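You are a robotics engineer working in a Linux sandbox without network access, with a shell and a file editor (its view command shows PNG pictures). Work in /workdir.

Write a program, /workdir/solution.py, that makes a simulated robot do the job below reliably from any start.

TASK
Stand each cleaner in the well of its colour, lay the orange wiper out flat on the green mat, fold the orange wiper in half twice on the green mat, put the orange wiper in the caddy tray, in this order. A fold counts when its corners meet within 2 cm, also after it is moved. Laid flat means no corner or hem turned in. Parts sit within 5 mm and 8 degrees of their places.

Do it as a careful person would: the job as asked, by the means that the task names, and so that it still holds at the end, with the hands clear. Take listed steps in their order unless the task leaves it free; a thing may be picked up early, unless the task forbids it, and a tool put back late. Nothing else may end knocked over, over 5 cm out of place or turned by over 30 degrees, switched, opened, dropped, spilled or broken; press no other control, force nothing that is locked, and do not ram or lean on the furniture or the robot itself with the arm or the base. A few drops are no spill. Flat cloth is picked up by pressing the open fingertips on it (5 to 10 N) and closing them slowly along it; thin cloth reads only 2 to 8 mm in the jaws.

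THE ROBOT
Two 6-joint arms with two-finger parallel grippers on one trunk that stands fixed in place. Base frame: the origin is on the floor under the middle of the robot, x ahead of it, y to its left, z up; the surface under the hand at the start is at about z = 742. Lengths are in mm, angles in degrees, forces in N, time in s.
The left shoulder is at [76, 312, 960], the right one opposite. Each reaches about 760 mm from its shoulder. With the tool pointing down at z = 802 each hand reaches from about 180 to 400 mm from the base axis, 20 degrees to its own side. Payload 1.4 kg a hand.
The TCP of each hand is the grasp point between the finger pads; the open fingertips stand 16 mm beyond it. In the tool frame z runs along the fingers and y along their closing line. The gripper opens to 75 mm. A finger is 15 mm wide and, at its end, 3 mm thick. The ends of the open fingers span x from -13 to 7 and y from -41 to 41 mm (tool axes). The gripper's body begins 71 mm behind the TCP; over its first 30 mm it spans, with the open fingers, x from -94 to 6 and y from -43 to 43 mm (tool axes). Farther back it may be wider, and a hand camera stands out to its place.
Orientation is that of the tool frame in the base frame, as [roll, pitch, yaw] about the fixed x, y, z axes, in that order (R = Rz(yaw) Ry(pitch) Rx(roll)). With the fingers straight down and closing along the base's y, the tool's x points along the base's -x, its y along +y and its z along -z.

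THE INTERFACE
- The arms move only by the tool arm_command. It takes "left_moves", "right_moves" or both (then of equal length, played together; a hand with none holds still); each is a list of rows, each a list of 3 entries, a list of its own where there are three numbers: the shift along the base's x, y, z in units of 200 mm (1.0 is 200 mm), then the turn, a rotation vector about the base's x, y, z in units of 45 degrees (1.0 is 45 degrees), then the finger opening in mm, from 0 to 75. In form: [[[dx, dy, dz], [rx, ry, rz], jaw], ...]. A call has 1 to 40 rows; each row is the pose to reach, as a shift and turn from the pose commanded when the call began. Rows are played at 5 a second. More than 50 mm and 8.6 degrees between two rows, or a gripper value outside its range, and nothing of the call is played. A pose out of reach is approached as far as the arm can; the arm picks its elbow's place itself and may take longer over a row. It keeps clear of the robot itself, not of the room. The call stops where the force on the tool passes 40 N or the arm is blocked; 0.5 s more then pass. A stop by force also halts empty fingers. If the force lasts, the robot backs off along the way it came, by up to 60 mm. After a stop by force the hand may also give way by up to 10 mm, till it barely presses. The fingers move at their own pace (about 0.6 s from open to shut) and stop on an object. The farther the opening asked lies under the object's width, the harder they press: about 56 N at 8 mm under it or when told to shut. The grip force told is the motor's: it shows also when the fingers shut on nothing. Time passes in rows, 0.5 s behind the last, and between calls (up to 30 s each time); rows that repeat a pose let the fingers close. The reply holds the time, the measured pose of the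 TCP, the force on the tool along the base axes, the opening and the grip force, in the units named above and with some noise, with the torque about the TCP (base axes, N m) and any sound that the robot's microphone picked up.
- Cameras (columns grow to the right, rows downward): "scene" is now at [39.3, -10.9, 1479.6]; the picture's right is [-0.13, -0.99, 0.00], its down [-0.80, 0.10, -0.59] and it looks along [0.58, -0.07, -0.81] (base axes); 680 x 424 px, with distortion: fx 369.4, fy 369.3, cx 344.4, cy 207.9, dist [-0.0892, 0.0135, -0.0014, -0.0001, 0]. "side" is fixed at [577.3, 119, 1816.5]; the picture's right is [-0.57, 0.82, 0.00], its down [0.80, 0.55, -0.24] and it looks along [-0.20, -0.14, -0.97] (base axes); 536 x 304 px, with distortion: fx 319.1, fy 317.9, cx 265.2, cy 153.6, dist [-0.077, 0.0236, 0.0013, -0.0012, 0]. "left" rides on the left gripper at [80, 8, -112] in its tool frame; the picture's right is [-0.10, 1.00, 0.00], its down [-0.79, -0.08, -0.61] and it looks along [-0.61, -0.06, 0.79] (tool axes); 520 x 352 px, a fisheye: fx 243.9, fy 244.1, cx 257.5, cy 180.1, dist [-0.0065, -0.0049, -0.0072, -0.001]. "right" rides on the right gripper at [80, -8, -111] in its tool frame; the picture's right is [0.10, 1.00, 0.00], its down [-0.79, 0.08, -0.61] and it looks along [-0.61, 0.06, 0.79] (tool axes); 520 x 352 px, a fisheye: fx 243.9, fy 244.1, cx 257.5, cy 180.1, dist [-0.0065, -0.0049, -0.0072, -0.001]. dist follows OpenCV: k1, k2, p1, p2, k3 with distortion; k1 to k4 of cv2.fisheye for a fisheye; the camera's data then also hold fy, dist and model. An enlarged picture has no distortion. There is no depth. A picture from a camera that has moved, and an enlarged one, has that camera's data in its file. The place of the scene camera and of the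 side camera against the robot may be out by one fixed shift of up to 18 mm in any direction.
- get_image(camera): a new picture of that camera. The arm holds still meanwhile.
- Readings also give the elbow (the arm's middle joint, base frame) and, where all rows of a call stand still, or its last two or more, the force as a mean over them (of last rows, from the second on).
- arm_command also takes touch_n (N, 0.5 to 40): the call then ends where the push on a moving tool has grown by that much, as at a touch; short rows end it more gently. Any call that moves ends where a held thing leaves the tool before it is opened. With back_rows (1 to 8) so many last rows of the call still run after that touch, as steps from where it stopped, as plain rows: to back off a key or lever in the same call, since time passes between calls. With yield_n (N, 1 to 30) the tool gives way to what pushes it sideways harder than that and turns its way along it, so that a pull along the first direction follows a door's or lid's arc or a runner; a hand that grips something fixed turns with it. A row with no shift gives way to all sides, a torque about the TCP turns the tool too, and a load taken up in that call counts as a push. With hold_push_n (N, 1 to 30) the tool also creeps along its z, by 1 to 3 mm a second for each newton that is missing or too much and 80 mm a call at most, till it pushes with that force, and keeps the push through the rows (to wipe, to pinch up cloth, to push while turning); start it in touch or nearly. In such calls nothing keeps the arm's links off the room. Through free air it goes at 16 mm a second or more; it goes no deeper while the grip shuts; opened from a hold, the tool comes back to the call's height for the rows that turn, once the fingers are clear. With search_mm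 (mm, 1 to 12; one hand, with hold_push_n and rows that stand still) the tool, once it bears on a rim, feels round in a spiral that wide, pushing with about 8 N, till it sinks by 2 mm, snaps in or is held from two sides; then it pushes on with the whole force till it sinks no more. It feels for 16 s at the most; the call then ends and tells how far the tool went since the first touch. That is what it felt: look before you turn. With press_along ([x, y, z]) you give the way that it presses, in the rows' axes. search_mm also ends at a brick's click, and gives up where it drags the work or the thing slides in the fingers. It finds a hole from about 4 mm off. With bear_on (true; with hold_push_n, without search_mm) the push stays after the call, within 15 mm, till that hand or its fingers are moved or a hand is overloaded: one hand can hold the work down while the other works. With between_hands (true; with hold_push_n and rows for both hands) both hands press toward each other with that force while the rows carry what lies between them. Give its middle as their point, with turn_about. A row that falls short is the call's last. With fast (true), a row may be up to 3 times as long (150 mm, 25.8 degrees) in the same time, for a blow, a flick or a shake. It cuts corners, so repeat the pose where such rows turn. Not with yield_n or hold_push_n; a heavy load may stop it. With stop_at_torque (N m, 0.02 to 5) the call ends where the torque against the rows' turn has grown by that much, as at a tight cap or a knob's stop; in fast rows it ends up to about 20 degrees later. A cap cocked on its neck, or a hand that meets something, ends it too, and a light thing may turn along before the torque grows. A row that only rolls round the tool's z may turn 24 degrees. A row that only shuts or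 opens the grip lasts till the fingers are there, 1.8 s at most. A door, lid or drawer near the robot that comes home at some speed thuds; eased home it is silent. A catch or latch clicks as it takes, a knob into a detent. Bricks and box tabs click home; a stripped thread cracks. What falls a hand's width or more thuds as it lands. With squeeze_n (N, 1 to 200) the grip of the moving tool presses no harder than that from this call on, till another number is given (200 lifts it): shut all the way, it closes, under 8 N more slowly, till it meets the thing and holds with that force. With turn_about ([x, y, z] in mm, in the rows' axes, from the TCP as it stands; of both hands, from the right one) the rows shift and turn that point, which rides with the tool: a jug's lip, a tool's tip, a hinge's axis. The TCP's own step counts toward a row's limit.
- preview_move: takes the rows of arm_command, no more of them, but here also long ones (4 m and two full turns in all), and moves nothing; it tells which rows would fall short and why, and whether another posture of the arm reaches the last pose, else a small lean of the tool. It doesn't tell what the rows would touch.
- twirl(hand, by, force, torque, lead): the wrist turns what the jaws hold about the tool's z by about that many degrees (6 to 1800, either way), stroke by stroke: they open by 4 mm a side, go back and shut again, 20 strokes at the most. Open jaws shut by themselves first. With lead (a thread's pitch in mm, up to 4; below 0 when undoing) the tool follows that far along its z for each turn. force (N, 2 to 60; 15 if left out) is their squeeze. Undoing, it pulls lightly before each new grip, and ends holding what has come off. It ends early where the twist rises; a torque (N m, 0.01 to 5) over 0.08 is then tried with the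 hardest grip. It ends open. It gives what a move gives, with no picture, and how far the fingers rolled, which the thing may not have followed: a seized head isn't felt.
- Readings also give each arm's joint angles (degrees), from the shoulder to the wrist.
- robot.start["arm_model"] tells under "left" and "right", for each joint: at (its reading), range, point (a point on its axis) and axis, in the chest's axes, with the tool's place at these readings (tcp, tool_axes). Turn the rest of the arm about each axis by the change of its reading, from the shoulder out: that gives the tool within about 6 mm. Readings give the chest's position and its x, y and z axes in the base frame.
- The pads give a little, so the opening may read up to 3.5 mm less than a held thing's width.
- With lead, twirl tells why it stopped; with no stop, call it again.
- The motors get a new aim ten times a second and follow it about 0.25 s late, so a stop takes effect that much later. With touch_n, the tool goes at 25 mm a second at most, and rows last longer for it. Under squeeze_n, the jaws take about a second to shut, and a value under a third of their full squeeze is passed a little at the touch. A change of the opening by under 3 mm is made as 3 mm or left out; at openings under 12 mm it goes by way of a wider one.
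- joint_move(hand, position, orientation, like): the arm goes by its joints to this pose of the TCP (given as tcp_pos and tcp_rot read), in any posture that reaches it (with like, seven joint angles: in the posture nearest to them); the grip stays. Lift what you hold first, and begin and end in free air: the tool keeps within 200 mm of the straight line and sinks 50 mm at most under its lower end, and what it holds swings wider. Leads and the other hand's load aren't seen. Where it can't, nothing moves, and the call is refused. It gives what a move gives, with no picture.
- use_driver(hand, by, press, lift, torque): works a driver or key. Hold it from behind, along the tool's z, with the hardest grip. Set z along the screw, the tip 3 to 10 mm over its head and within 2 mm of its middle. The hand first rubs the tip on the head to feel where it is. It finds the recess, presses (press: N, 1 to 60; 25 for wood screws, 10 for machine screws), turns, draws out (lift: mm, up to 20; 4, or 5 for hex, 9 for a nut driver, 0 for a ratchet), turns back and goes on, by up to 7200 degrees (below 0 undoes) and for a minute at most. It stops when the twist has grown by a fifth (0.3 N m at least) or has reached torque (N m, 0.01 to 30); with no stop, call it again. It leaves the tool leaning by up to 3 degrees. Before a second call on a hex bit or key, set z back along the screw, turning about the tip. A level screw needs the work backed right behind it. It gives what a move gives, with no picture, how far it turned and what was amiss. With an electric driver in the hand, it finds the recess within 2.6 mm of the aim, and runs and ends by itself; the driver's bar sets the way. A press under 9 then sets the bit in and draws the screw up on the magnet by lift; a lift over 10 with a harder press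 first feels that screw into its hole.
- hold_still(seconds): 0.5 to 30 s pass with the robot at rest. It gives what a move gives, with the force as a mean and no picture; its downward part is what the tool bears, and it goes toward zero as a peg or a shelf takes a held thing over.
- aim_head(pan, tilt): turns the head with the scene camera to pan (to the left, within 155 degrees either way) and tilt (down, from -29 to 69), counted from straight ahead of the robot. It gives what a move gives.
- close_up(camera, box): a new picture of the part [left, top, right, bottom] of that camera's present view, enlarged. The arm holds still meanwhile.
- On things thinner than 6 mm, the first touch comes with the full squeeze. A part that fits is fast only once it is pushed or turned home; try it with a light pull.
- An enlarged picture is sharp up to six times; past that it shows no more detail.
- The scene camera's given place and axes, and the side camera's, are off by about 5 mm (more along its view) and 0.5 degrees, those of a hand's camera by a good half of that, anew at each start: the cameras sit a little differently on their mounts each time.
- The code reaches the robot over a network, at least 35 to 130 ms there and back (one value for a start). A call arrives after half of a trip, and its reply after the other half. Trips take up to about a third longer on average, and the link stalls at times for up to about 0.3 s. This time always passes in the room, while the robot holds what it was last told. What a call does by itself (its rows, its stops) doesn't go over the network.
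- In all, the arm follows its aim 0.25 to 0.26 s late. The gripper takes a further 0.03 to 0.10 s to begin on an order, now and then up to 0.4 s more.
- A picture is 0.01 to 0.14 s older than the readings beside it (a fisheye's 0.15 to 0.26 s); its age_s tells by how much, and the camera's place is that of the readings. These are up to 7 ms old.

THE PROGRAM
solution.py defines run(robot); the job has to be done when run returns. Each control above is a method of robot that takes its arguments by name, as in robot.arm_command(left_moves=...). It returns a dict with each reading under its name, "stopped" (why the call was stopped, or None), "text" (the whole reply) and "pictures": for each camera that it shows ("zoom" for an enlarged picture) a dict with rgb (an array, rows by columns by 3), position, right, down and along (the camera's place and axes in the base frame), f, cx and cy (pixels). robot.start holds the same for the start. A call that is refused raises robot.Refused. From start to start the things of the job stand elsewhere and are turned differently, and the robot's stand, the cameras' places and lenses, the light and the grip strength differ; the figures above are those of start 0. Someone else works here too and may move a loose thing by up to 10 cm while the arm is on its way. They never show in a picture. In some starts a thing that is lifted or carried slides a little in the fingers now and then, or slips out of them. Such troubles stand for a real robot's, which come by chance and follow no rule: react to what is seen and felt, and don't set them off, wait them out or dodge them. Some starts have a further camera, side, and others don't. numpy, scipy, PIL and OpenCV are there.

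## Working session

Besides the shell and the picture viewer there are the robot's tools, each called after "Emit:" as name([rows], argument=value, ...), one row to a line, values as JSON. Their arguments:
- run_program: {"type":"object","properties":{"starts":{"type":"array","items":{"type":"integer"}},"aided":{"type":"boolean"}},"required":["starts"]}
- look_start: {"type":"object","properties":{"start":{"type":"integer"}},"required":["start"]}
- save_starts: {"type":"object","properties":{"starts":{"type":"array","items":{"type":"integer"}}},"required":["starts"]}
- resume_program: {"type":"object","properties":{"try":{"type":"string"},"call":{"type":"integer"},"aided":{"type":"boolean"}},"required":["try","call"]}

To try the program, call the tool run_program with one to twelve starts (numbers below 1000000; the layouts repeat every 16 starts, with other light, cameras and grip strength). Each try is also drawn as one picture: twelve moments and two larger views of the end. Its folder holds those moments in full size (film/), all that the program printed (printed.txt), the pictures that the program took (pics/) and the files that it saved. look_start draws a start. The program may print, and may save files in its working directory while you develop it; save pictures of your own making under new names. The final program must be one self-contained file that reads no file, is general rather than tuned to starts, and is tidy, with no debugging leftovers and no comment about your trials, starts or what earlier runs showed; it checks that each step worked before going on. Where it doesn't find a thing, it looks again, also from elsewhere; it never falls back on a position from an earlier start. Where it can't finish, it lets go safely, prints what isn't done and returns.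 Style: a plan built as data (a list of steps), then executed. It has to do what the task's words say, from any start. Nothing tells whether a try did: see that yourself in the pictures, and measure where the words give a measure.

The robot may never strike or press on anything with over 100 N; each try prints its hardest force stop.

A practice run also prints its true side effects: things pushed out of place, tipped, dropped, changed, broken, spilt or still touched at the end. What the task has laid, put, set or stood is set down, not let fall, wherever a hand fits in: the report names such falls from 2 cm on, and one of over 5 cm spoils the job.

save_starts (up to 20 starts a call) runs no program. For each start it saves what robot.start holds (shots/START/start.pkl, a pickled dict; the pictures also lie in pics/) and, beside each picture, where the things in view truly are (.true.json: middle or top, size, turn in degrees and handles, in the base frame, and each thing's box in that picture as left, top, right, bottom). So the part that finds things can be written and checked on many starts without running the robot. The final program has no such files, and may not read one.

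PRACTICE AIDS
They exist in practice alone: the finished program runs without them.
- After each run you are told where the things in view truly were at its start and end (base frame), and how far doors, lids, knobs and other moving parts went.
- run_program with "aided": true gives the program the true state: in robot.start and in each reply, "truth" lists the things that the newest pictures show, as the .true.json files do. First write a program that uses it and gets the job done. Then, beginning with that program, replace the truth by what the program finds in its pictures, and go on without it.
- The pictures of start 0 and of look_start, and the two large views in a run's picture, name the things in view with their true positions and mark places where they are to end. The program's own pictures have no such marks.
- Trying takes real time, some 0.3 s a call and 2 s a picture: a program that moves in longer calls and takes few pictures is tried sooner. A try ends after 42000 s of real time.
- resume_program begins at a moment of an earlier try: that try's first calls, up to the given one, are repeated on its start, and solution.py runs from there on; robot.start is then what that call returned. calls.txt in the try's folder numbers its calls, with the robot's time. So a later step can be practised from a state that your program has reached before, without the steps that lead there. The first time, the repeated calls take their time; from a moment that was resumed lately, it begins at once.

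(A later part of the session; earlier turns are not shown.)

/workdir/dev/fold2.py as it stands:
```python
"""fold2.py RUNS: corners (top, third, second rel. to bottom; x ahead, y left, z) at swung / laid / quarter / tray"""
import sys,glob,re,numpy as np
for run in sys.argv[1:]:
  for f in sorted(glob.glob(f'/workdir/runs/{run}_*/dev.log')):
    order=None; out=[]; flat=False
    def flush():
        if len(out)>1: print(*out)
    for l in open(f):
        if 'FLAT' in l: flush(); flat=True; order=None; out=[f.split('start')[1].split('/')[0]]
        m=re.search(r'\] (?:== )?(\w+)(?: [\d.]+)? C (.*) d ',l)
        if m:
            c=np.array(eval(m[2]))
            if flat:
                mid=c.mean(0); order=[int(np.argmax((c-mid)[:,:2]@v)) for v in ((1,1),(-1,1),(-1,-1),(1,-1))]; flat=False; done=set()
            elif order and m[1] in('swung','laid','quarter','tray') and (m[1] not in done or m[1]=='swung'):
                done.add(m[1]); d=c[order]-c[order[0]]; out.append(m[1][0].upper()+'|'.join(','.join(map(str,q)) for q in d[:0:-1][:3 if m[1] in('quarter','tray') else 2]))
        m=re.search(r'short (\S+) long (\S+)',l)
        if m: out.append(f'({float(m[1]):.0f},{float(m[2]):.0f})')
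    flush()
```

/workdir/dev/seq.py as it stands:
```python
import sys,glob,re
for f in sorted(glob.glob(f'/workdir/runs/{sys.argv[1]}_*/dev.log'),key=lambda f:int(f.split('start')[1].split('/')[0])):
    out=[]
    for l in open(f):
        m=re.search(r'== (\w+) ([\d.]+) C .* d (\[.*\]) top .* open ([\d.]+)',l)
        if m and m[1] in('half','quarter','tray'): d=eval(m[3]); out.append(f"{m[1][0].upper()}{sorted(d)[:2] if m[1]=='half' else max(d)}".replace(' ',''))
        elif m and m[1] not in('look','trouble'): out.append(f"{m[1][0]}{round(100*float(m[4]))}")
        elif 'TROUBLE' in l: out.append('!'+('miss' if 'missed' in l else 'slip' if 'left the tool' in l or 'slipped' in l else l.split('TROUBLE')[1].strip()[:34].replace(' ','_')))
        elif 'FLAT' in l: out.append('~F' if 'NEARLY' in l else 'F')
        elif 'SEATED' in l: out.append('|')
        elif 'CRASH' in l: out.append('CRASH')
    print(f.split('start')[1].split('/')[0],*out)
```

Emit:
run_program(starts=[148,149,150,151,152,153,154,155,156,157,158,159], aided=true)

```text
start 148: the program ran to its end; ended at 485 s after 239 calls; force stops 0; side effects: none; picture: runs/094_start148/film.png
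truly, at the start (base frame, mm): contact cleaner can middle [597.0, 49.0, 802.0], turned 171.0 degrees; alcohol bottle middle [563.0, 124.0, 790.0], turned -55.0 degrees; swab tube middle [652.0, 206.0, 785.0], turned 133.0 degrees; grease pen middle [546.0, 230.0, 795.0], turned -71.0 degrees; orange wiper middle [374.0, -259.0, 764.0], its own corners [[440.0, -171.0, 743.0], [433.0, -275.0, 743.0], [349.0, -303.0, 743.0], [384.0, -199.0, 774.0]], 25% lying open; green mat top [360.0, -195.0, 742.0], turned 90.0 degrees; caddy tray top [294.0, 130.0, 744.0], turned 90.0 degrees; blue lead middle [294.0, 433.0, 743.0]; brown lead middle [294.0, 535.0, 743.0]; black lead middle [294.0, 331.0, 743.0]; blue plug middle [422.0, 457.0, 746.0], turned -90.0 degrees; blue plug middle [422.0, 409.0, 746.0], turned -90.0 degrees; brown plug middle [422.0, 511.0, 746.0], turned -90.0 degrees; black plug middle [422.0, 355.0, 746.0], turned -90.0 degrees; brown plug middle [422.0, 559.0, 746.0], turned -90.0 degrees; black plug middle [422.0, 307.0, 746.0], turned -90.0 degrees
truly, at the end (base frame, mm): contact cleaner can middle [597.0, 49.0, 802.0], turned 171.0 degrees; alcohol bottle middle [563.0, 124.0, 790.0], turned -55.0 degrees; swab tube middle [652.0, 206.0, 785.0], turned 133.0 degrees; grease pen middle [546.0, 230.0, 795.0], turned -71.0 degrees; orange wiper middle [290.0, 148.0, 749.0], its own corners [[367.0, 88.0, 766.0], [350.0, 97.0, 750.0], [353.0, 73.0, 746.0], [357.0, 75.0, 745.0]], 26% lying open; green mat top [360.0, -195.0, 742.0], turned 90.0 degrees; caddy tray top [294.0, 130.0, 744.0], turned 90.0 degrees; brown lead middle [294.0, 535.0, 743.0]; blue lead middle [294.0, 433.0, 743.0]; brown plug middle [422.0, 511.0, 746.0], turned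 -90.0 degrees; blue plug middle [422.0, 457.0, 746.0], turned -90.0 degrees; brown plug middle [422.0, 559.0, 746.0], turned -90.0 degrees; blue plug middle [422.0, 409.0, 746.0], turned -90.0 degrees; black lead middle [294.0, 331.0, 743.0]; black plug middle [422.0, 355.0, 746.0], turned -90.0 degrees; blue work t-shirt middle [374.0, -716.0, 786.0], its own corners (two of the hem, then the upper outer ends) [[473.0, -759.0, 742.0], [440.0, -740.0, 741.0], [471.0, -676.0, 770.0], [470.0, -691.0, 744.0]], the middle of its top edge [315.0, -695.0, 819.0], 12% lying open

start 149: the program ran to its end; ended at 573 s after 231 calls; force stops 0; side effects: none; picture: runs/094_start149/film.png
truly, at the start (base frame, mm): contact cleaner can middle [640.0, 17.0, 802.0], turned 154.0 degrees; alcohol bottle middle [683.0, 239.0, 790.0], turned -113.0 degrees; swab tube middle [545.0, 164.0, 785.0], turned 22.0 degrees; grease pen middle [657.0, 170.0, 795.0], turned -68.0 degrees; orange wiper middle [361.0, -152.0, 758.0], its own corners [[442.0, -71.0, 743.0], [426.0, -159.0, 743.0], [303.0, -197.0, 743.0], [318.0, -79.0, 757.0]], 27% lying open; green mat top [410.0, -145.0, 742.0], turned 90.0 degrees; caddy tray top [344.0, 180.0, 744.0], turned 90.0 degrees; blue lead middle [344.0, 483.0, 743.0]; black lead middle [344.0, 381.0, 743.0]; brown lead middle [344.0, 585.0, 743.0]; blue plug middle [472.0, 459.0, 746.0], turned -90.0 degrees; blue plug middle [472.0, 507.0, 746.0], turned -90.0 degrees; black plug middle [472.0, 405.0, 746.0], turned -90.0 degrees; brown plug middle [472.0, 561.0, 746.0], turned -90.0 degrees; black plug middle [472.0, 357.0, 746.0], turned -90.0 degrees; brown plug middle [472.0, 609.0, 746.0], turned -90.0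 degrees
truly, at the end (base frame, mm): contact cleaner can middle [640.0, 17.0, 802.0], turned 154.0 degrees; alcohol bottle middle [683.0, 239.0, 790.0], turned -113.0 degrees; swab tube middle [545.0, 164.0, 785.0], turned 22.0 degrees; grease pen middle [657.0, 170.0, 795.0], turned -68.0 degrees; orange wiper middle [396.0, -102.0, 747.0], its own corners [[248.0, -208.0, 759.0], [516.0, -200.0, 745.0], [465.0, 13.0, 757.0], [279.0, 23.0, 747.0]], 74% lying open; green mat top [410.0, -145.0, 742.0], turned 90.0 degrees; caddy tray top [344.0, 180.0, 744.0], turned 90.0 degrees; blue lead middle [344.0, 483.0, 743.0]; brown lead middle [344.0, 585.0, 743.0]; black lead middle [344.0, 381.0, 743.0]; blue plug middle [472.0, 507.0, 746.0], turned -90.0 degrees; blue plug middle [472.0, 459.0, 746.0], turned -90.0 degrees; blue work t-shirt middle [424.0, -666.0, 786.0], its own corners (two of the hem, then the upper outer ends) [[522.0, -709.0, 742.0], [490.0, -690.0, 741.0], [520.0, -626.0, 770.0], [520.0, -641.0, 744.0]], the middle of its top edge [365.0, -645.0, 819.0], 12% lying open; brown plug middle [472.0, 561.0, 746.0], turned -90.0 degrees; black plug middle [472.0, 405.0, 746.0], turned -90.0 degrees; brown plug middle [472.0, 609.0, 746.0], turned -90.0 degrees

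start 150: the program ran to its end; ended at 682 s after 334 calls; force stops 0; side effects: none; picture: runs/094_start150/film.png
truly, at the start (base frame, mm): contact cleaner can middle [587.0, 210.0, 802.0], turned 2.0 degrees; alcohol bottle middle [613.0, 108.0, 790.0], turned 24.0 degrees; swab tube middle [500.0, 161.0, 785.0], turned -124.0 degrees; grease pen middle [533.0, 257.0, 795.0], turned -84.0 degrees; orange wiper middle [363.0, -131.0, 758.0], its own corners [[467.0, -79.0, 747.0], [429.0, -154.0, 743.0], [305.0, -154.0, 743.0], [248.0, -85.0, 743.0]], 30% lying open; green mat top [360.0, -145.0, 742.0], turned 90.0 degrees; caddy tray top [294.0, 180.0, 744.0], turned 90.0 degrees; blue lead middle [294.0, 483.0, 743.0]; black lead middle [294.0, 381.0, 743.0]; brown lead middle [294.0, 585.0, 743.0]; blue plug middle [422.0, 459.0, 746.0], turned -90.0 degrees; blue plug middle [422.0, 507.0, 746.0], turned -90.0 degrees; black plug middle [422.0, 405.0, 746.0], turned -90.0 degrees; brown plug middle [422.0, 561.0, 746.0], turned -90.0 degrees; black plug middle [422.0, 357.0, 746.0], turned -90.0 degrees; brown plug middle [422.0, 609.0, 746.0], turned -90.0 degrees
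truly, at the end (base frame, mm): contact cleaner can middle [587.0, 210.0, 802.0], turned 2.0 degrees; alcohol bottle middle [613.0, 108.0, 790.0], turned 24.0 degrees; swab tube middle [500.0, 161.0, 785.0], turned -124.0 degrees; grease pen middle [533.0, 257.0, 795.0], turned -84.0 degrees; orange wiper middle [280.0, 204.0, 751.0], its own corners [[333.0, 120.0, 758.0], [324.0, 153.0, 772.0], [340.0, 121.0, 745.0], [333.0, 123.0, 748.0]], 24% lying open; green mat top [360.0, -145.0, 742.0], turned 90.0 degrees; caddy tray top [294.0, 180.0, 744.0], turned 90.0 degrees; blue lead middle [294.0, 483.0, 743.0]; brown lead middle [294.0, 585.0, 743.0]; black lead middle [294.0, 381.0, 743.0]; blue plug middle [422.0, 507.0, 746.0], turned -90.0 degrees; blue plug middle [422.0, 459.0, 746.0], turned -90.0 degrees; blue work t-shirt middle [374.0, -666.0, 786.0], its own corners (two of the hem, then the upper outer ends) [[472.0, -709.0, 742.0], [440.0, -690.0, 741.0], [470.0, -626.0, 770.0], [470.0, -641.0, 744.0]], the middle of its top edge [315.0, -645.0, 819.0], 12% lying open; brown plug middle [422.0, 561.0, 746.0], turned -90.0 degrees; black plug middle [422.0, 405.0, 746.0], turned -90.0 degrees; brown plug middle [422.0, 609.0, 746.0], turned -90.0 degrees

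start 151: the program ran to its end; ended at 565 s after 276 calls; force stops 0; side effects: none; picture: runs/094_start151/film.png
truly, at the start (base frame, mm): contact cleaner can middle [645.0, 67.0, 802.0], turned -102.0 degrees; alcohol bottle middle [666.0, 193.0, 790.0], turned 33.0 degrees; swab tube middle [633.0, 260.0, 785.0], turned -95.0 degrees; grease pen middle [547.0, 226.0, 795.0], turned -104.0 degrees; orange wiper middle [417.0, -176.0, 760.0], its own corners [[520.0, -158.0, 743.0], [464.0, -223.0, 743.0], [378.0, -210.0, 743.0], [403.0, -65.0, 752.0]], 25% lying open; green mat top [410.0, -145.0, 742.0], turned 90.0 degrees; caddy tray top [344.0, 180.0, 744.0], turned 90.0 degrees; blue lead middle [344.0, 483.0, 743.0]; black lead middle [344.0, 381.0, 743.0]; brown lead middle [344.0, 585.0, 743.0]; blue plug middle [472.0, 459.0, 746.0], turned -90.0 degrees; blue plug middle [472.0, 507.0, 746.0], turned -90.0 degrees; black plug middle [472.0, 405.0, 746.0], turned -90.0 degrees; brown plug middle [472.0, 561.0, 746.0], turned -90.0 degrees; black plug middle [472.0, 357.0, 746.0], turned -90.0 degrees; brown plug middle [472.0, 609.0, 746.0], turned -90.0 degrees
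truly, at the end (base frame, mm): contact cleaner can middle [645.0, 67.0, 802.0], turned -102.0 degrees; alcohol bottle middle [666.0, 193.0, 790.0], turned 33.0 degrees; swab tube middle [633.0, 260.0, 785.0], turned -95.0 degrees; grease pen middle [547.0, 226.0, 795.0], turned -104.0 degrees; orange wiper middle [465.0, -141.0, 750.0], its own corners [[524.0, 41.0, 743.0], [325.0, -133.0, 743.0], [422.0, -263.0, 761.0], [503.0, -126.0, 746.0]], 57% lying open; green mat top [410.0, -145.0, 742.0], turned 90.0 degrees; caddy tray top [344.0, 180.0, 744.0], turned 90.0 degrees; blue lead middle [344.0, 483.0, 743.0]; brown lead middle [344.0, 585.0, 743.0]; black lead middle [344.0, 381.0, 743.0]; blue plug middle [472.0, 507.0, 746.0], turned -90.0 degrees; blue plug middle [472.0, 459.0, 746.0], turned -90.0 degrees; blue work t-shirt middle [424.0, -666.0, 786.0], its own corners (two of the hem, then the upper outer ends) [[522.0, -709.0, 742.0], [490.0, -690.0, 741.0], [520.0, -626.0, 770.0], [520.0, -641.0, 744.0]], the middle of its top edge [365.0, -645.0, 819.0], 12% lying open; brown plug middle [472.0, 561.0, 746.0], turned -90.0 degrees; black plug middle [472.0, 405.0, 746.0], turned -90.0 degrees; brown plug middle [472.0, 609.0, 746.0], turned -90.0 degrees
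CRASH

start 152: the program ran to its end; ended at 589 s after 258 calls; force stops 0; side effects: none; picture: runs/094_start152/film.png
truly, at the start (base frame, mm): contact cleaner can middle [688.0, 130.0, 802.0], turned 134.0 degrees; alcohol bottle middle [607.0, 212.0, 790.0], turned -26.0 degrees; swab tube middle [502.0, 162.0, 785.0], turned -116.0 degrees; grease pen middle [617.0, 310.0, 795.0], turned -88.0 degrees; orange wiper middle [334.0, -63.0, 764.0], its own corners [[382.0, 26.0, 750.0], [389.0, -71.0, 743.0], [308.0, -124.0, 743.0], [319.0, 15.0, 789.0]], 21% lying open; green mat top [360.0, -95.0, 742.0], turned 90.0 degrees; caddy tray top [294.0, 230.0, 744.0], turned 90.0 degrees; cleaning caddy middle [325.0, 230.0, 759.0], turned -90.0 degrees; black plug middle [422.0, 407.0, 746.0], turned -90.0 degrees; black lead middle [294.0, 431.0, 743.0]; black plug middle [422.0, 455.0, 746.0], turned -90.0 degrees; blue plug middle [422.0, 509.0, 746.0], turned -90.0 degrees; blue lead middle [294.0, 533.0, 743.0]; blue plug middle [422.0, 557.0, 746.0], turned -90.0 degrees; brown plug middle [422.0, 611.0, 746.0], turned -90.0 degrees; brown lead middle [294.0, 635.0, 743.0]
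truly, at the end (base frame, mm): contact cleaner can middle [688.0, 130.0, 802.0], turned 134.0 degrees; alcohol bottle middle [607.0, 212.0, 790.0], turned -26.0 degrees; swab tube middle [502.0, 162.0, 785.0], turned -116.0 degrees; grease pen middle [617.0, 310.0, 795.0], turned -88.0 degrees; orange wiper middle [373.0, -51.0, 753.0], its own corners [[292.0, -90.0, 743.0], [436.0, -192.0, 745.0], [403.0, -138.0, 747.0], [357.0, 113.0, 741.0]], 36% lying open; green mat top [360.0, -95.0, 742.0], turned 90.0 degrees; caddy tray top [294.0, 230.0, 744.0], turned 90.0 degrees; blue lead middle [294.0, 533.0, 743.0]; black lead middle [294.0, 431.0, 743.0]; blue work t-shirt middle [374.0, -616.0, 786.0], its own corners (two of the hem, then the upper outer ends) [[472.0, -659.0, 742.0], [440.0, -640.0, 741.0], [471.0, -576.0, 770.0], [470.0, -591.0, 744.0]], the middle of its top edge [315.0, -595.0, 819.0], 12% lying open; blue plug middle [422.0, 509.0, 746.0], turned -90.0 degrees; black plug middle [422.0, 455.0, 746.0], turned -90.0 degrees; blue plug middle [422.0, 557.0, 746.0], turned -90.0 degrees; brown lead middle [294.0, 635.0, 743.0]; black plug middle [422.0, 407.0, 746.0], turned -90.0 degrees; brown plug middle [422.0, 611.0, 746.0], turned -90.0 degrees
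Trouble: the fingers have missed the wiper.
Trouble: the fingers have missed the wiper.
CRASH

start 153: the program ran to its end; ended at 481 s after 247 calls; force stops 0; side effects: none; picture: runs/094_start153/film.png
truly, at the start (base frame, mm): contact cleaner can middle [624.0, 85.0, 802.0], turned 12.0 degrees; alcohol bottle middle [555.0, 56.0, 790.0], turned 8.0 degrees; swab tube middle [574.0, 169.0, 785.0], turned -34.0 degrees; grease pen middle [667.0, 160.0, 795.0], turned -120.0 degrees; orange wiper middle [423.0, -177.0, 762.0], its own corners [[484.0, -103.0, 751.0], [480.0, -197.0, 743.0], [365.0, -209.0, 743.0], [421.0, -99.0, 752.0]], 22% lying open; green mat top [410.0, -195.0, 742.0], turned 90.0 degrees; caddy tray top [344.0, 130.0, 744.0], turned 90.0 degrees; blue lead middle [344.0, 433.0, 743.0]; brown lead middle [344.0, 535.0, 743.0]; black lead middle [344.0, 331.0, 743.0]; blue plug middle [472.0, 457.0, 746.0], turned -90.0 degrees; blue plug middle [472.0, 409.0, 746.0], turned -90.0 degrees; brown plug middle [472.0, 511.0, 746.0], turned -90.0 degrees; black plug middle [472.0, 355.0, 746.0], turned -90.0 degrees; brown plug middle [472.0, 559.0, 746.0], turned -90.0 degrees; black plug middle [472.0, 307.0, 746.0], turned -90.0 degrees
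truly, at the end (base frame, mm): contact cleaner can middle [624.0, 85.0, 802.0], turned 12.0 degrees; alcohol bottle middle [555.0, 56.0, 790.0], turned 8.0 degrees; swab tube middle [574.0, 169.0, 785.0], turned -34.0 degrees; grease pen middle [667.0, 160.0, 795.0], turned -120.0 degrees; orange wiper middle [341.0, 150.0, 748.0], its own corners [[410.0, 80.0, 755.0], [407.0, 79.0, 747.0], [406.0, 77.0, 747.0], [406.0, 78.0, 745.0]], 25% lying open; green mat top [410.0, -195.0, 742.0], turned 90.0 degrees; caddy tray top [344.0, 130.0, 744.0], turned 90.0 degrees; blue lead middle [344.0, 433.0, 743.0]; brown lead middle [344.0, 535.0, 743.0]; black lead middle [344.0, 331.0, 743.0]; blue plug middle [472.0, 457.0, 746.0], turned -90.0 degrees; brown plug middle [472.0, 511.0, 746.0], turned -90.0 degrees; blue plug middle [472.0, 409.0, 746.0], turned -90.0 degrees; brown plug middle [472.0, 559.0, 746.0], turned -90.0 degrees; black plug middle [472.0, 355.0, 746.0], turned -90.0 degrees; blue work t-shirt middle [424.0, -716.0, 786.0], its own corners (two of the hem, then the upper outer ends) [[522.0, -759.0, 742.0], [490.0, -740.0, 741.0], [520.0, -676.0, 770.0], [520.0, -691.0, 744.0]], the middle of its top edge [365.0, -695.0, 819.0], 12% lying open

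start 154: the program ran to its end; ended at 586 s after 268 calls; force stops 0; side effects: none; picture: runs/094_start154/film.png
truly, at the start (base frame, mm): contact cleaner can middle [686.0, -32.0, 802.0], turned 31.0 degrees; alcohol bottle middle [717.0, 133.0, 790.0], turned -144.0 degrees; swab tube middle [542.0, 122.0, 785.0], turned -55.0 degrees; grease pen middle [527.0, 226.0, 795.0], turned -98.0 degrees; orange wiper middle [358.0, -252.0, 759.0], its own corners [[478.0, -240.0, 743.0], [410.0, -305.0, 743.0], [278.0, -251.0, 743.0], [297.0, -155.0, 743.0]], 29% lying open; green mat top [360.0, -195.0, 742.0], turned 90.0 degrees; caddy tray top [294.0, 130.0, 744.0], turned 90.0 degrees; blue lead middle [294.0, 433.0, 743.0]; brown lead middle [294.0, 535.0, 743.0]; black lead middle [294.0, 331.0, 743.0]; blue plug middle [422.0, 457.0, 746.0], turned -90.0 degrees; blue plug middle [422.0, 409.0, 746.0], turned -90.0 degrees; brown plug middle [422.0, 511.0, 746.0], turned -90.0 degrees; black plug middle [422.0, 355.0, 746.0], turned -90.0 degrees; brown plug middle [422.0, 559.0, 746.0], turned -90.0 degrees; black plug middle [422.0, 307.0, 746.0], turned -90.0 degrees
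truly, at the end (base frame, mm): contact cleaner can middle [686.0, -32.0, 802.0], turned 31.0 degrees; alcohol bottle middle [717.0, 133.0, 790.0], turned -144.0 degrees; swab tube middle [542.0, 122.0, 785.0], turned -55.0 degrees; grease pen middle [527.0, 226.0, 795.0], turned -98.0 degrees; orange wiper middle [417.0, -149.0, 749.0], its own corners [[488.0, -12.0, 748.0], [488.0, -291.0, 760.0], [265.0, -256.0, 744.0], [324.0, -48.0, 748.0]], 62% lying open; green mat top [360.0, -195.0, 742.0], turned 90.0 degrees; caddy tray top [294.0, 130.0, 744.0], turned 90.0 degrees; brown lead middle [294.0, 535.0, 743.0]; blue lead middle [294.0, 433.0, 743.0]; brown plug middle [422.0, 511.0, 746.0], turned -90.0 degrees; blue plug middle [422.0, 457.0, 746.0], turned -90.0 degrees; brown plug middle [422.0, 559.0, 746.0], turned -90.0 degrees; blue plug middle [422.0, 409.0, 746.0], turned -90.0 degrees; black lead middle [294.0, 331.0, 743.0]; black plug middle [422.0, 355.0, 746.0], turned -90.0 degrees; blue work t-shirt middle [374.0, -716.0, 786.0], its own corners (two of the hem, then the upper outer ends) [[472.0, -759.0, 742.0], [440.0, -740.0, 741.0], [470.0, -676.0, 770.0], [470.0, -691.0, 744.0]], the middle of its top edge [315.0, -695.0, 819.0], 12% lying open

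start 155: the program ran to its end; ended at 592 s after 282 calls; force stops 0; side effects: none; picture: runs/094_start155/film.png
truly, at the start (base frame, mm): contact cleaner can middle [611.0, 264.0, 802.0], turned -97.0 degrees; alcohol bottle middle [505.0, 226.0, 790.0], turned -3.0 degrees; swab tube middle [613.0, 140.0, 785.0], turned 56.0 degrees; grease pen middle [596.0, 348.0, 795.0], turned -112.0 degrees; orange wiper middle [417.0, -51.0, 760.0], its own corners [[508.0, -3.0, 756.0], [471.0, -86.0, 743.0], [354.0, -55.0, 743.0], [382.0, 34.0, 744.0]], 23% lying open; green mat top [360.0, -45.0, 742.0], turned 90.0 degrees; caddy tray top [294.0, 280.0, 744.0], turned 90.0 degrees; cleaning caddy middle [325.0, 280.0, 759.0], turned -90.0 degrees; black lead middle [294.0, 481.0, 743.0]; black plug middle [422.0, 457.0, 746.0], turned -90.0 degrees; black plug middle [422.0, 505.0, 746.0], turned -90.0 degrees; blue plug middle [422.0, 559.0, 746.0], turned -90.0 degrees; blue lead middle [294.0, 583.0, 743.0]; blue plug middle [422.0, 607.0, 746.0], turned -90.0 degrees
truly, at the end (base frame, mm): contact cleaner can middle [611.0, 264.0, 802.0], turned -97.0 degrees; alcohol bottle middle [505.0, 226.0, 790.0], turned -3.0 degrees; swab tube middle [613.0, 140.0, 785.0], turned 56.0 degrees; grease pen middle [596.0, 348.0, 795.0], turned -112.0 degrees; orange wiper middle [406.0, -69.0, 746.0], its own corners [[256.0, 74.0, 743.0], [549.0, 62.0, 743.0], [550.0, -205.0, 759.0], [287.0, -184.0, 743.0]], 88% lying open; green mat top [360.0, -45.0, 742.0], turned 90.0 degrees; caddy tray top [294.0, 280.0, 744.0], turned 90.0 degrees; blue work t-shirt middle [374.0, -566.0, 786.0], its own corners (two of the hem, then the upper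 outer ends) [[472.0, -609.0, 742.0], [440.0, -590.0, 741.0], [471.0, -526.0, 770.0], [470.0, -541.0, 744.0]], the middle of its top edge [315.0, -545.0, 819.0], 12% lying open; black lead middle [294.0, 481.0, 743.0]; blue lead middle [294.0, 583.0, 743.0]; black plug middle [422.0, 505.0, 746.0], turned -90.0 degrees; black plug middle [422.0, 457.0, 746.0], turned -90.0 degrees; blue plug middle [422.0, 559.0, 746.0], turned -90.0 degrees; blue plug middle [422.0, 607.0, 746.0], turned -90.0 degrees; brown lead middle [294.0, 685.0, 743.0]; brown plug middle [422.0, 661.0, 746.0], turned -90.0 degrees
Trouble: the fingers have missed the wiper.
CRASH

start 156: the program ran to its end; ended at 607 s after 303 calls; force stops 0; side effects: none; picture: runs/094_start156/film.png
truly, at the start (base frame, mm): contact cleaner can middle [498.0, 244.0, 802.0], turned 94.0 degrees; alcohol bottle middle [670.0, 160.0, 790.0], turned -174.0 degrees; swab tube middle [612.0, 35.0, 785.0], turned -156.0 degrees; grease pen middle [600.0, 335.0, 795.0], turned -63.0 degrees; orange wiper middle [363.0, -74.0, 764.0], its own corners [[449.0, -60.0, 753.0], [394.0, -117.0, 743.0], [321.0, -111.0, 773.0], [349.0, 18.0, 743.0]], 22% lying open; green mat top [360.0, -45.0, 742.0], turned 90.0 degrees; caddy tray top [294.0, 280.0, 744.0], turned 90.0 degrees; cleaning caddy middle [325.0, 280.0, 759.0], turned -90.0 degrees; black lead middle [294.0, 481.0, 743.0]; black plug middle [422.0, 457.0, 746.0], turned -90.0 degrees; black plug middle [422.0, 505.0, 746.0], turned -90.0 degrees; blue plug middle [422.0, 559.0, 746.0], turned -90.0 degrees; blue lead middle [294.0, 583.0, 743.0]
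truly, at the end (base frame, mm): contact cleaner can middle [498.0, 244.0, 802.0], turned 94.0 degrees; alcohol bottle middle [670.0, 160.0, 790.0], turned -174.0 degrees; swab tube middle [612.0, 35.0, 785.0], turned -156.0 degrees; grease pen middle [600.0, 335.0, 795.0], turned -63.0 degrees; orange wiper middle [431.0, -84.0, 748.0], its own corners [[251.0, 6.0, 745.0], [523.0, 75.0, 756.0], [479.0, -189.0, 743.0], [396.0, -239.0, 752.0]], 77% lying open; green mat top [360.0, -45.0, 742.0], turned 90.0 degrees; caddy tray top [294.0, 280.0, 744.0], turned 90.0 degrees; blue work t-shirt middle [374.0, -566.0, 786.0], its own corners (two of the hem, then the upper outer ends) [[472.0, -609.0, 742.0], [440.0, -590.0, 741.0], [470.0, -526.0, 770.0], [470.0, -541.0, 744.0]], the middle of its top edge [315.0, -545.0, 819.0], 12% lying open; black lead middle [294.0, 481.0, 743.0]; blue lead middle [294.0, 583.0, 743.0]; black plug middle [422.0, 505.0, 746.0], turned -90.0 degrees; black plug middle [422.0, 457.0, 746.0], turned -90.0 degrees; blue plug middle [422.0, 559.0, 746.0], turned -90.0 degrees; blue plug middle [422.0, 607.0, 746.0], turned -90.0 degrees; brown lead middle [294.0, 685.0, 743.0]; brown plug middle [422.0, 661.0, 746.0], turned -90.0 degrees
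CRASH

start 157: the program ran to its end; ended at 574 s after 283 calls; force stops 2, the hardest at 47 N; side effects: none; picture: runs/094_start157/film.png
truly, at the start (base frame, mm): contact cleaner can middle [674.0, 68.0, 802.0], turned -38.0 degrees; alcohol bottle middle [613.0, 153.0, 790.0], turned 20.0 degrees; swab tube middle [512.0, 53.0, 785.0], turned 20.0 degrees; grease pen middle [504.0, 214.0, 795.0], turned -81.0 degrees; orange wiper middle [313.0, -187.0, 757.0], its own corners [[402.0, -110.0, 745.0], [382.0, -196.0, 743.0], [289.0, -248.0, 743.0], [199.0, -129.0, 743.0]], 36% lying open; green mat top [360.0, -195.0, 742.0], turned 90.0 degrees; caddy tray top [294.0, 130.0, 744.0], turned 90.0 degrees; blue lead middle [294.0, 433.0, 743.0]; brown lead middle [294.0, 535.0, 743.0]; black lead middle [294.0, 331.0, 743.0]; blue plug middle [422.0, 457.0, 746.0], turned -90.0 degrees; blue plug middle [422.0, 409.0, 746.0], turned -90.0 degrees; brown plug middle [422.0, 511.0, 746.0], turned -90.0 degrees; black plug middle [422.0, 355.0, 746.0], turned -90.0 degrees; brown plug middle [422.0, 559.0, 746.0], turned -90.0 degrees; black plug middle [422.0, 307.0, 746.0], turned -90.0 degrees
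truly, at the end (base frame, mm): contact cleaner can middle [674.0, 68.0, 802.0], turned -38.0 degrees; alcohol bottle middle [613.0, 153.0, 790.0], turned 20.0 degrees; swab tube middle [515.0, 53.0, 785.0], turned 19.0 degrees; grease pen middle [504.0, 214.0, 795.0], turned -81.0 degrees; orange wiper middle [343.0, -133.0, 752.0], its own corners [[307.0, -39.0, 752.0], [290.0, -29.0, 743.0], [322.0, -252.0, 743.0], [392.0, -260.0, 743.0]], 42% lying open; green mat top [360.0, -195.0, 742.0], turned 90.0 degrees; caddy tray top [294.0, 130.0, 744.0], turned 90.0 degrees; brown lead middle [294.0, 535.0, 743.0]; blue lead middle [294.0, 433.0, 743.0]; brown plug middle [422.0, 511.0, 746.0], turned -90.0 degrees; blue plug middle [422.0, 457.0, 746.0], turned -90.0 degrees; brown plug middle [422.0, 559.0, 746.0], turned -90.0 degrees; blue plug middle [422.0, 409.0, 746.0], turned -90.0 degrees; black lead middle [294.0, 331.0, 743.0]; black plug middle [422.0, 355.0, 746.0], turned -90.0 degrees; blue work t-shirt middle [374.0, -716.0, 786.0], its own corners (two of the hem, then the upper outer ends) [[473.0, -759.0, 742.0], [440.0, -740.0, 741.0], [471.0, -676.0, 770.0], [470.0, -691.0, 744.0]], the middle of its top edge [315.0, -695.0, 819.0], 12% lying open
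Trouble: a hand has met something: stopped in row 5 (right hand): the force on the tool passed its limit at 44 N (the readings are from after the stop); the commanded pose is now the measured one.
Trouble: a hand has met something: stopped in row 5 (right hand): the force on the tool passed its limit at 47 N (the readings are from after the stop); the commanded pose is now the measured one.
CRASH

start 158: the program ran to its end; ended at 569 s after 280 calls; force stops 1, the hardest at 45 N; side effects: none; picture: runs/094_start158/film.png
truly, at the start (base frame, mm): contact cleaner can middle [682.0, 131.0, 802.0], turned 47.0 degrees; alcohol bottle middle [740.0, 215.0, 790.0], turned 22.0 degrees; swab tube middle [551.0, 196.0, 785.0], turned 41.0 degrees; grease pen middle [540.0, 322.0, 795.0], turned -89.0 degrees; orange wiper middle [376.0, -100.0, 767.0], its own corners [[460.0, -80.0, 743.0], [405.0, -141.0, 743.0], [326.0, -117.0, 778.0], [401.0, -23.0, 752.0]], 18% lying open; green mat top [410.0, -95.0, 742.0], turned 90.0 degrees; caddy tray top [344.0, 230.0, 744.0], turned 90.0 degrees; cleaning caddy middle [375.0, 230.0, 759.0], turned -90.0 degrees; black lead middle [344.0, 431.0, 743.0]; black plug middle [472.0, 407.0, 746.0], turned -90.0 degrees; black plug middle [472.0, 455.0, 746.0], turned -90.0 degrees; blue lead middle [344.0, 533.0, 743.0]; blue plug middle [472.0, 509.0, 746.0], turned -90.0 degrees; blue plug middle [472.0, 557.0, 746.0], turned -90.0 degrees
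truly, at the end (base frame, mm): contact cleaner can middle [682.0, 131.0, 802.0], turned 47.0 degrees; alcohol bottle middle [740.0, 215.0, 790.0], turned 22.0 degrees; swab tube middle [551.0, 196.0, 785.0], turned 41.0 degrees; grease pen middle [540.0, 322.0, 795.0], turned -89.0 degrees; orange wiper middle [491.0, -104.0, 748.0], its own corners [[545.0, 49.0, 748.0], [459.0, 19.0, 751.0], [499.0, -250.0, 763.0], [587.0, -226.0, 749.0]], 43% lying open; green mat top [410.0, -95.0, 742.0], turned 90.0 degrees; caddy tray top [344.0, 230.0, 744.0], turned 90.0 degrees; blue lead middle [344.0, 533.0, 743.0]; black lead middle [344.0, 431.0, 743.0]; blue work t-shirt middle [424.0, -616.0, 786.0], its own corners (two of the hem, then the upper outer ends) [[522.0, -659.0, 742.0], [490.0, -640.0, 741.0], [520.0, -576.0, 770.0], [520.0, -591.0, 744.0]], the middle of its top edge [365.0, -595.0, 819.0], 12% lying open; brown lead middle [344.0, 635.0, 743.0]; blue plug middle [472.0, 509.0, 746.0], turned -90.0 degrees; black plug middle [472.0, 455.0, 746.0], turned -90.0 degrees; blue plug middle [472.0, 557.0, 746.0], turned -90.0 degrees; black plug middle [472.0, 407.0, 746.0], turned -90.0 degrees; brown plug middle [472.0, 611.0, 746.0], turned -90.0 degrees
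Trouble: the fingers have missed the wiper.
Trouble: a hand has met something: stopped in row 3 (right hand): the force on the tool passed its limit at 45 N (the readings are from after the stop); the commanded pose is now the measured one.
Trouble: the fingers have missed the wiper.
CRASH

start 159: the program ran to its end; ended at 514 s after 264 calls; force stops 0; side effects: none; picture: runs/094_start159/film.png
truly, at the start (base frame, mm): contact cleaner can middle [671.0, -37.0, 802.0], turned -24.0 degrees; alcohol bottle middle [626.0, 198.0, 790.0], turned -37.0 degrees; swab tube middle [544.0, 136.0, 785.0], turned -111.0 degrees; grease pen middle [565.0, 223.0, 795.0], turned -104.0 degrees; orange wiper middle [406.0, -109.0, 761.0], its own corners [[489.0, -46.0, 745.0], [456.0, -137.0, 743.0], [335.0, -127.0, 743.0], [428.0, -26.0, 774.0]], 23% lying open; green mat top [410.0, -145.0, 742.0], turned 90.0 degrees; caddy tray top [344.0, 180.0, 744.0], turned 90.0 degrees; cleaning caddy middle [375.0, 180.0, 759.0], turned -90.0 degrees; black lead middle [344.0, 381.0, 743.0]; black plug middle [472.0, 357.0, 746.0], turned -90.0 degrees; black plug middle [472.0, 405.0, 746.0], turned -90.0 degrees; blue lead middle [344.0, 483.0, 743.0]; blue plug middle [472.0, 459.0, 746.0], turned -90.0 degrees
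truly, at the end (base frame, mm): contact cleaner can middle [671.0, -37.0, 802.0], turned -24.0 degrees; alcohol bottle middle [626.0, 198.0, 790.0], turned -37.0 degrees; swab tube middle [544.0, 136.0, 785.0], turned -111.0 degrees; grease pen middle [565.0, 223.0, 795.0], turned -104.0 degrees; orange wiper middle [339.0, 202.0, 750.0], its own corners [[386.0, 124.0, 745.0], [405.0, 131.0, 754.0], [407.0, 127.0, 758.0], [410.0, 142.0, 745.0]], 24% lying open; green mat top [410.0, -145.0, 742.0], turned 90.0 degrees; caddy tray top [344.0, 180.0, 744.0], turned 90.0 degrees; blue lead middle [344.0, 483.0, 743.0]; brown lead middle [344.0, 585.0, 743.0]; black lead middle [344.0, 381.0, 743.0]; blue plug middle [472.0, 507.0, 746.0], turned -90.0 degrees; blue plug middle [472.0, 459.0, 746.0], turned -90.0 degrees; brown plug middle [472.0, 561.0, 746.0], turned -90.0 degrees; blue work t-shirt middle [424.0, -666.0, 786.0], its own corners (two of the hem, then the upper outer ends) [[522.0, -709.0, 742.0], [490.0, -690.0, 741.0], [520.0, -626.0, 770.0], [520.0, -641.0, 744.0]], the middle of its top edge [365.0, -645.0, 819.0], 12% lying open; black plug middle [472.0, 405.0, 746.0], turned -90.0 degrees; brown plug middle [472.0, 609.0, 746.0], turned -90.0 degrees
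```

```bash
cd /workdir/dev; python seq.py 094 | awk '{print ($1%3==0?"a20":$1%3==1?"a46":"a58"), $0}' | sort; python lays.py 094 | awk '{print ($1%3==0?"a20":$1%3==1?"a46":"a58"), $0}' | sort -s -k1,1; python fold2.py 094; python mid.py 094
```

```text
a20 150 d41 d42 l49 l60 l72 l62 l75 l94 s94 l85 l97 s97 F H[6,20] s29 Q32 T44
a20 153 d29 l64 l83 l96 s96 l99 s98 l99 s99 F H[3,16] s27 Q9 T10
a20 156 d27 l53 l65 l79 l98 s97 F H[27,27] l48 l57 l47 l42 l77 CRASH
a20 159 d31 d43 l93 l99 F H[16,20] l89 s97 F H[17,17] s26 Q26 T30
a46 148 d38 l49 l46 l84 l94 s95 l97 F H[4,12] s27 Q27 T28
a46 151 d50 l86 s88 s79 l97 l90 l98 F H[10,11] s28 Q25 d29 d30 d31 l33 l57 CRASH
a46 154 d33 l36 l32 l41 l80 l78 l60 l69 l69 l72 l76 l62 !time_limit
a46 157 d47 !a_hand_has_met_something:_stopped_ !a_hand_has_met_something:_stopped_ d45 l49 l58 l89 s92 l94 s97 l96 s96 F H[12,17] s30 Q38 d27 d42 CRASH
a58 149 d31 d39 l51 l42 l37 d32 d36 l48 d33 l41 l38 l74 !time_limit
a58 152 d31 !miss d35 l55 l76 l98 F H[3,8] s27 Q24 d39 l49 !miss l32 d21 d36 CRASH
a58 155 d30 l47 l53 l42 l68 !miss l67 l71 l74 l72 l80 l88 s88 CRASH
a58 158 d36 d42 l53 l80 !miss !a_hand_has_met_something:_stopped_ !miss l87 l95 l98 F H[22,65] l43 CRASH
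a20 150 0.75->0.94 gap249 L w2.3 r 15, 3 [-9,18,40]  >[47,13,0]    R w3.5 r -3,10 [-1,-6,12]  >[35,-2,18]  
a20 150 0.94->0.85 gap236 L w2.0 r  4,-9 [-1,16,14]  >[41,10,24]   R w2.3 r -4, 5 [-7,21,34]  >[-22,17,24] 
a20 150 0.85->0.97 gap258 L w2.0 r 10,-3 [-3,21,24]  >[13,20,0]    R w2.3 r -3,10 [-1,5,19]   >[12,-1,11]  
a20 153 0.83->0.96 gap244 L w2.0 r 16,-2 [-13,12,19] >[32,22,5]    R w2.2 r -5,-0 [1,6,28]    >[46,11,0]   
a20 153 0.96->0.99 gap246 L w2.2 r 22, 5 [-10,24,15] >[25,27,13]   R w2.2 r -9, 6 [2,3,28]    >[25,15,0]   
a20 153 0.98->0.99 gap240 L w2.5 r 15,-4 [-4,17,14]  >[22,17,13]   R w1.7 r -3,20 [-1,15,29]  >[29,29,0]   
a20 156 0.79->0.98 gap260 L w2.2 r  5, 2 [-2,12,5]   >[63,6,15]    R w2.1 r -3,15 [-3,16,11]  >[26,16,11]  
a20 159 0.50->0.89 gap243 L w1.8 r 15, 3 [-13,10,6]  >[-11,7,11]   R w2.4 r -5, 5 [2,33,15]   >[34,31,14]  
a46 148 0.95->0.97 gap198 L w1.8 r  9,-13 [12,40,34]  >[38,45,2]    R w2.2 r -4,10 [-12,31,23] >[30,38,7]   
a46 151 0.97->0.9  gap193 L w2.2 r -2,-17 [-9,42,5]   >[-7,45,8]    R w2.2 r -5,16 [-19,31,32] >[-5,43,12]  
a46 151 0.90->0.98 gap192 L w2.2 r -5,-15 [-11,42,19] >[33,44,9]    R w2.2 r -6,12 [-27,28,32] >[31,46,9]   
a46 157 0.58->0.89 gap164 L w2.3 r  6,-23 [9,26,36]   >[43,33,5]    R w2.3 r -1,24 [-32,21,14] >[-28,27,5]  
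a46 157 0.92->0.94 gap191 L w2.3 r  9,-13 [-11,34,25] >[39,49,17]   R w2.3 r -5,15 [-6,40,30]  >[49,33,0]   
a46 157 0.97->0.96 gap232 L w2.3 r  9,-11 [-16,39,10] >[24,45,16]   R w2.3 r -5, 0 [6,-14,19]  >[23,-13,10] 
a58 152 0.76->0.98 gap173 L w2.3 r -4,-26 [-10,43,29] >[29,49,0]    R w2.3 r -7,30 [-39,6,17]  >[39,57,8]   
a58 155 0.80->0.88 gap151 L w2.4 r -2,-25 [-27,11,12] >[47,57,4]    R w2.4 r -4,21 [-4,58,23]  >[21,60,20]  
a58 158 0.78->0.87 gap162 L w2.9 r  1,-20 [-40,2,2]   >[-24,2,2]    R w2.2 r  2,30 [-17,45,26] >[23,54,4]   
a58 158 0.87->0.95 gap145 L w2.3 r  1,-24 [-46,41,12] >[33,85,9]    R w2.2 r -3,25 [2,30,52]   >[46,50,9]   
a58 158 0.95->0.98 gap171 L w2.2 r -4,-23 [-14,40,4]  >[55,47,5]    R w2.4 r -3,21 [-20,54,23] >[28,59,5]   
148 S-42,-35,0|-22,-54,0 (31,-35) L-9,3,0|5,-20,3 Q-10,3,1|5,-20,3|3,6,0 T10,13,21|-7,22,5|-4,-2,1
150 S-33,-55,21|-46,-30,2 (36,-32) L7,-21,25|-1,6,9 Q5,-20,25|-2,6,8|5,0,2 T-16,32,27|-7,-1,13|-7,2,3
151 S-35,-31,3|-37,-29,0 (30,-30) L-11,-1,14|-13,1,10 Q-11,-2,13|-13,1,9|11,-1,1
152 S-8,-26,25|-8,-16,7 (0,-5) L-6,-10,20|-3,-11,3 Q-5,-11,21|-3,-10,3|-2,-1,0
153 S-30,-34,1|-28,-41,0 (24,-34) L-3,6,5|-2,-1,2 Q-4,5,7|-2,-1,2|0,2,1 T4,2,10|1,1,2|0,-1,2
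157 S-21,-62,21|-20,-43,0 (9,-44) L-14,-10,18|-9,5,0 Q-15,-10,18|-9,5,0|17,4,1
159 S-14,-9,9|-13,-20,5 (6,-18) L-4,19,7|-4,4,4 Q-4,19,7|-4,4,4|19,16,0 T-3,-15,13|-5,-11,9|-24,-18,0
148 l: cmd 142/153 tip 142/153 in  9 h0,2 daz+3 ln-5 [-113, 139]         r: cmd 148/148 tip 146/150 in  4 h0,7 daz+1 ln-0 [-120, 142]        
150 l: cmd 143/146 tip 143/146 in  5 h0,0 daz-3 ln-0 [-130, 124]         r: cmd 145/131 tip 145/131 in  2 h3,17 daz-3 ln-0 [-118, 134]       
151 l: cmd 140/147 tip 140/147 in  6 h0,9 daz-1 ln-0 [-119, 120]         r: cmd 144/149 tip 144/148 in  5 h3,9 daz-2 ln-0 [-128, 119]        
152 l: cmd 144/151 tip 145/150 in  7 h0,0 daz+2 ln0 [-114, 137]          r: cmd 146/147 tip 147/146 in  7 h8,8 daz-1 ln-0 [-117, 134]        
153 l: cmd 147/145 tip 147/145 in  6 h0,8 daz+1 ln0 [-111, 124]          r: cmd 139/150 tip 139/150 in  5 h11,0 daz+0 ln-0 [-115, 134]       
156 l: cmd 146/135 tip 146/135 in  2 h8,10 daz+1 ln-5 [-134, 120]        r: cmd 146/145 tip 147/144 in  7 h0,11 daz+2 ln-0 [-126, 119]       
157 l: cmd 144/145 tip 145/145 in  7 h0,16 daz+3 ln-0 [-124, 134]        r: cmd 149/124 tip 148/125 in  1 h5,23 daz-0 ln-0 [-133, 135]       
158 l: cmd 143/150 tip 144/149 in  6 h0,5 daz+2 ln-0 [-117, 135]         r: cmd 148/147 tip 148/147 in  5 h0,5 daz-1 ln-0 [-130, 120]        
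159 l: cmd 146/147 tip 147/145 in 10 h0,4 daz-1 ln0 [-113, 119]          r: cmd 147/135 tip 148/134 in  4 h0,17 daz-2 ln-0 [-117, 128]       
159 l: cmd 143/144 tip 144/142 in 10 h2,12 daz+2 ln0 [-121, 141]         r: cmd 141/144 tip 141/144 in  8 h0,9 daz+1 ln-0 [-119, 144]        
```

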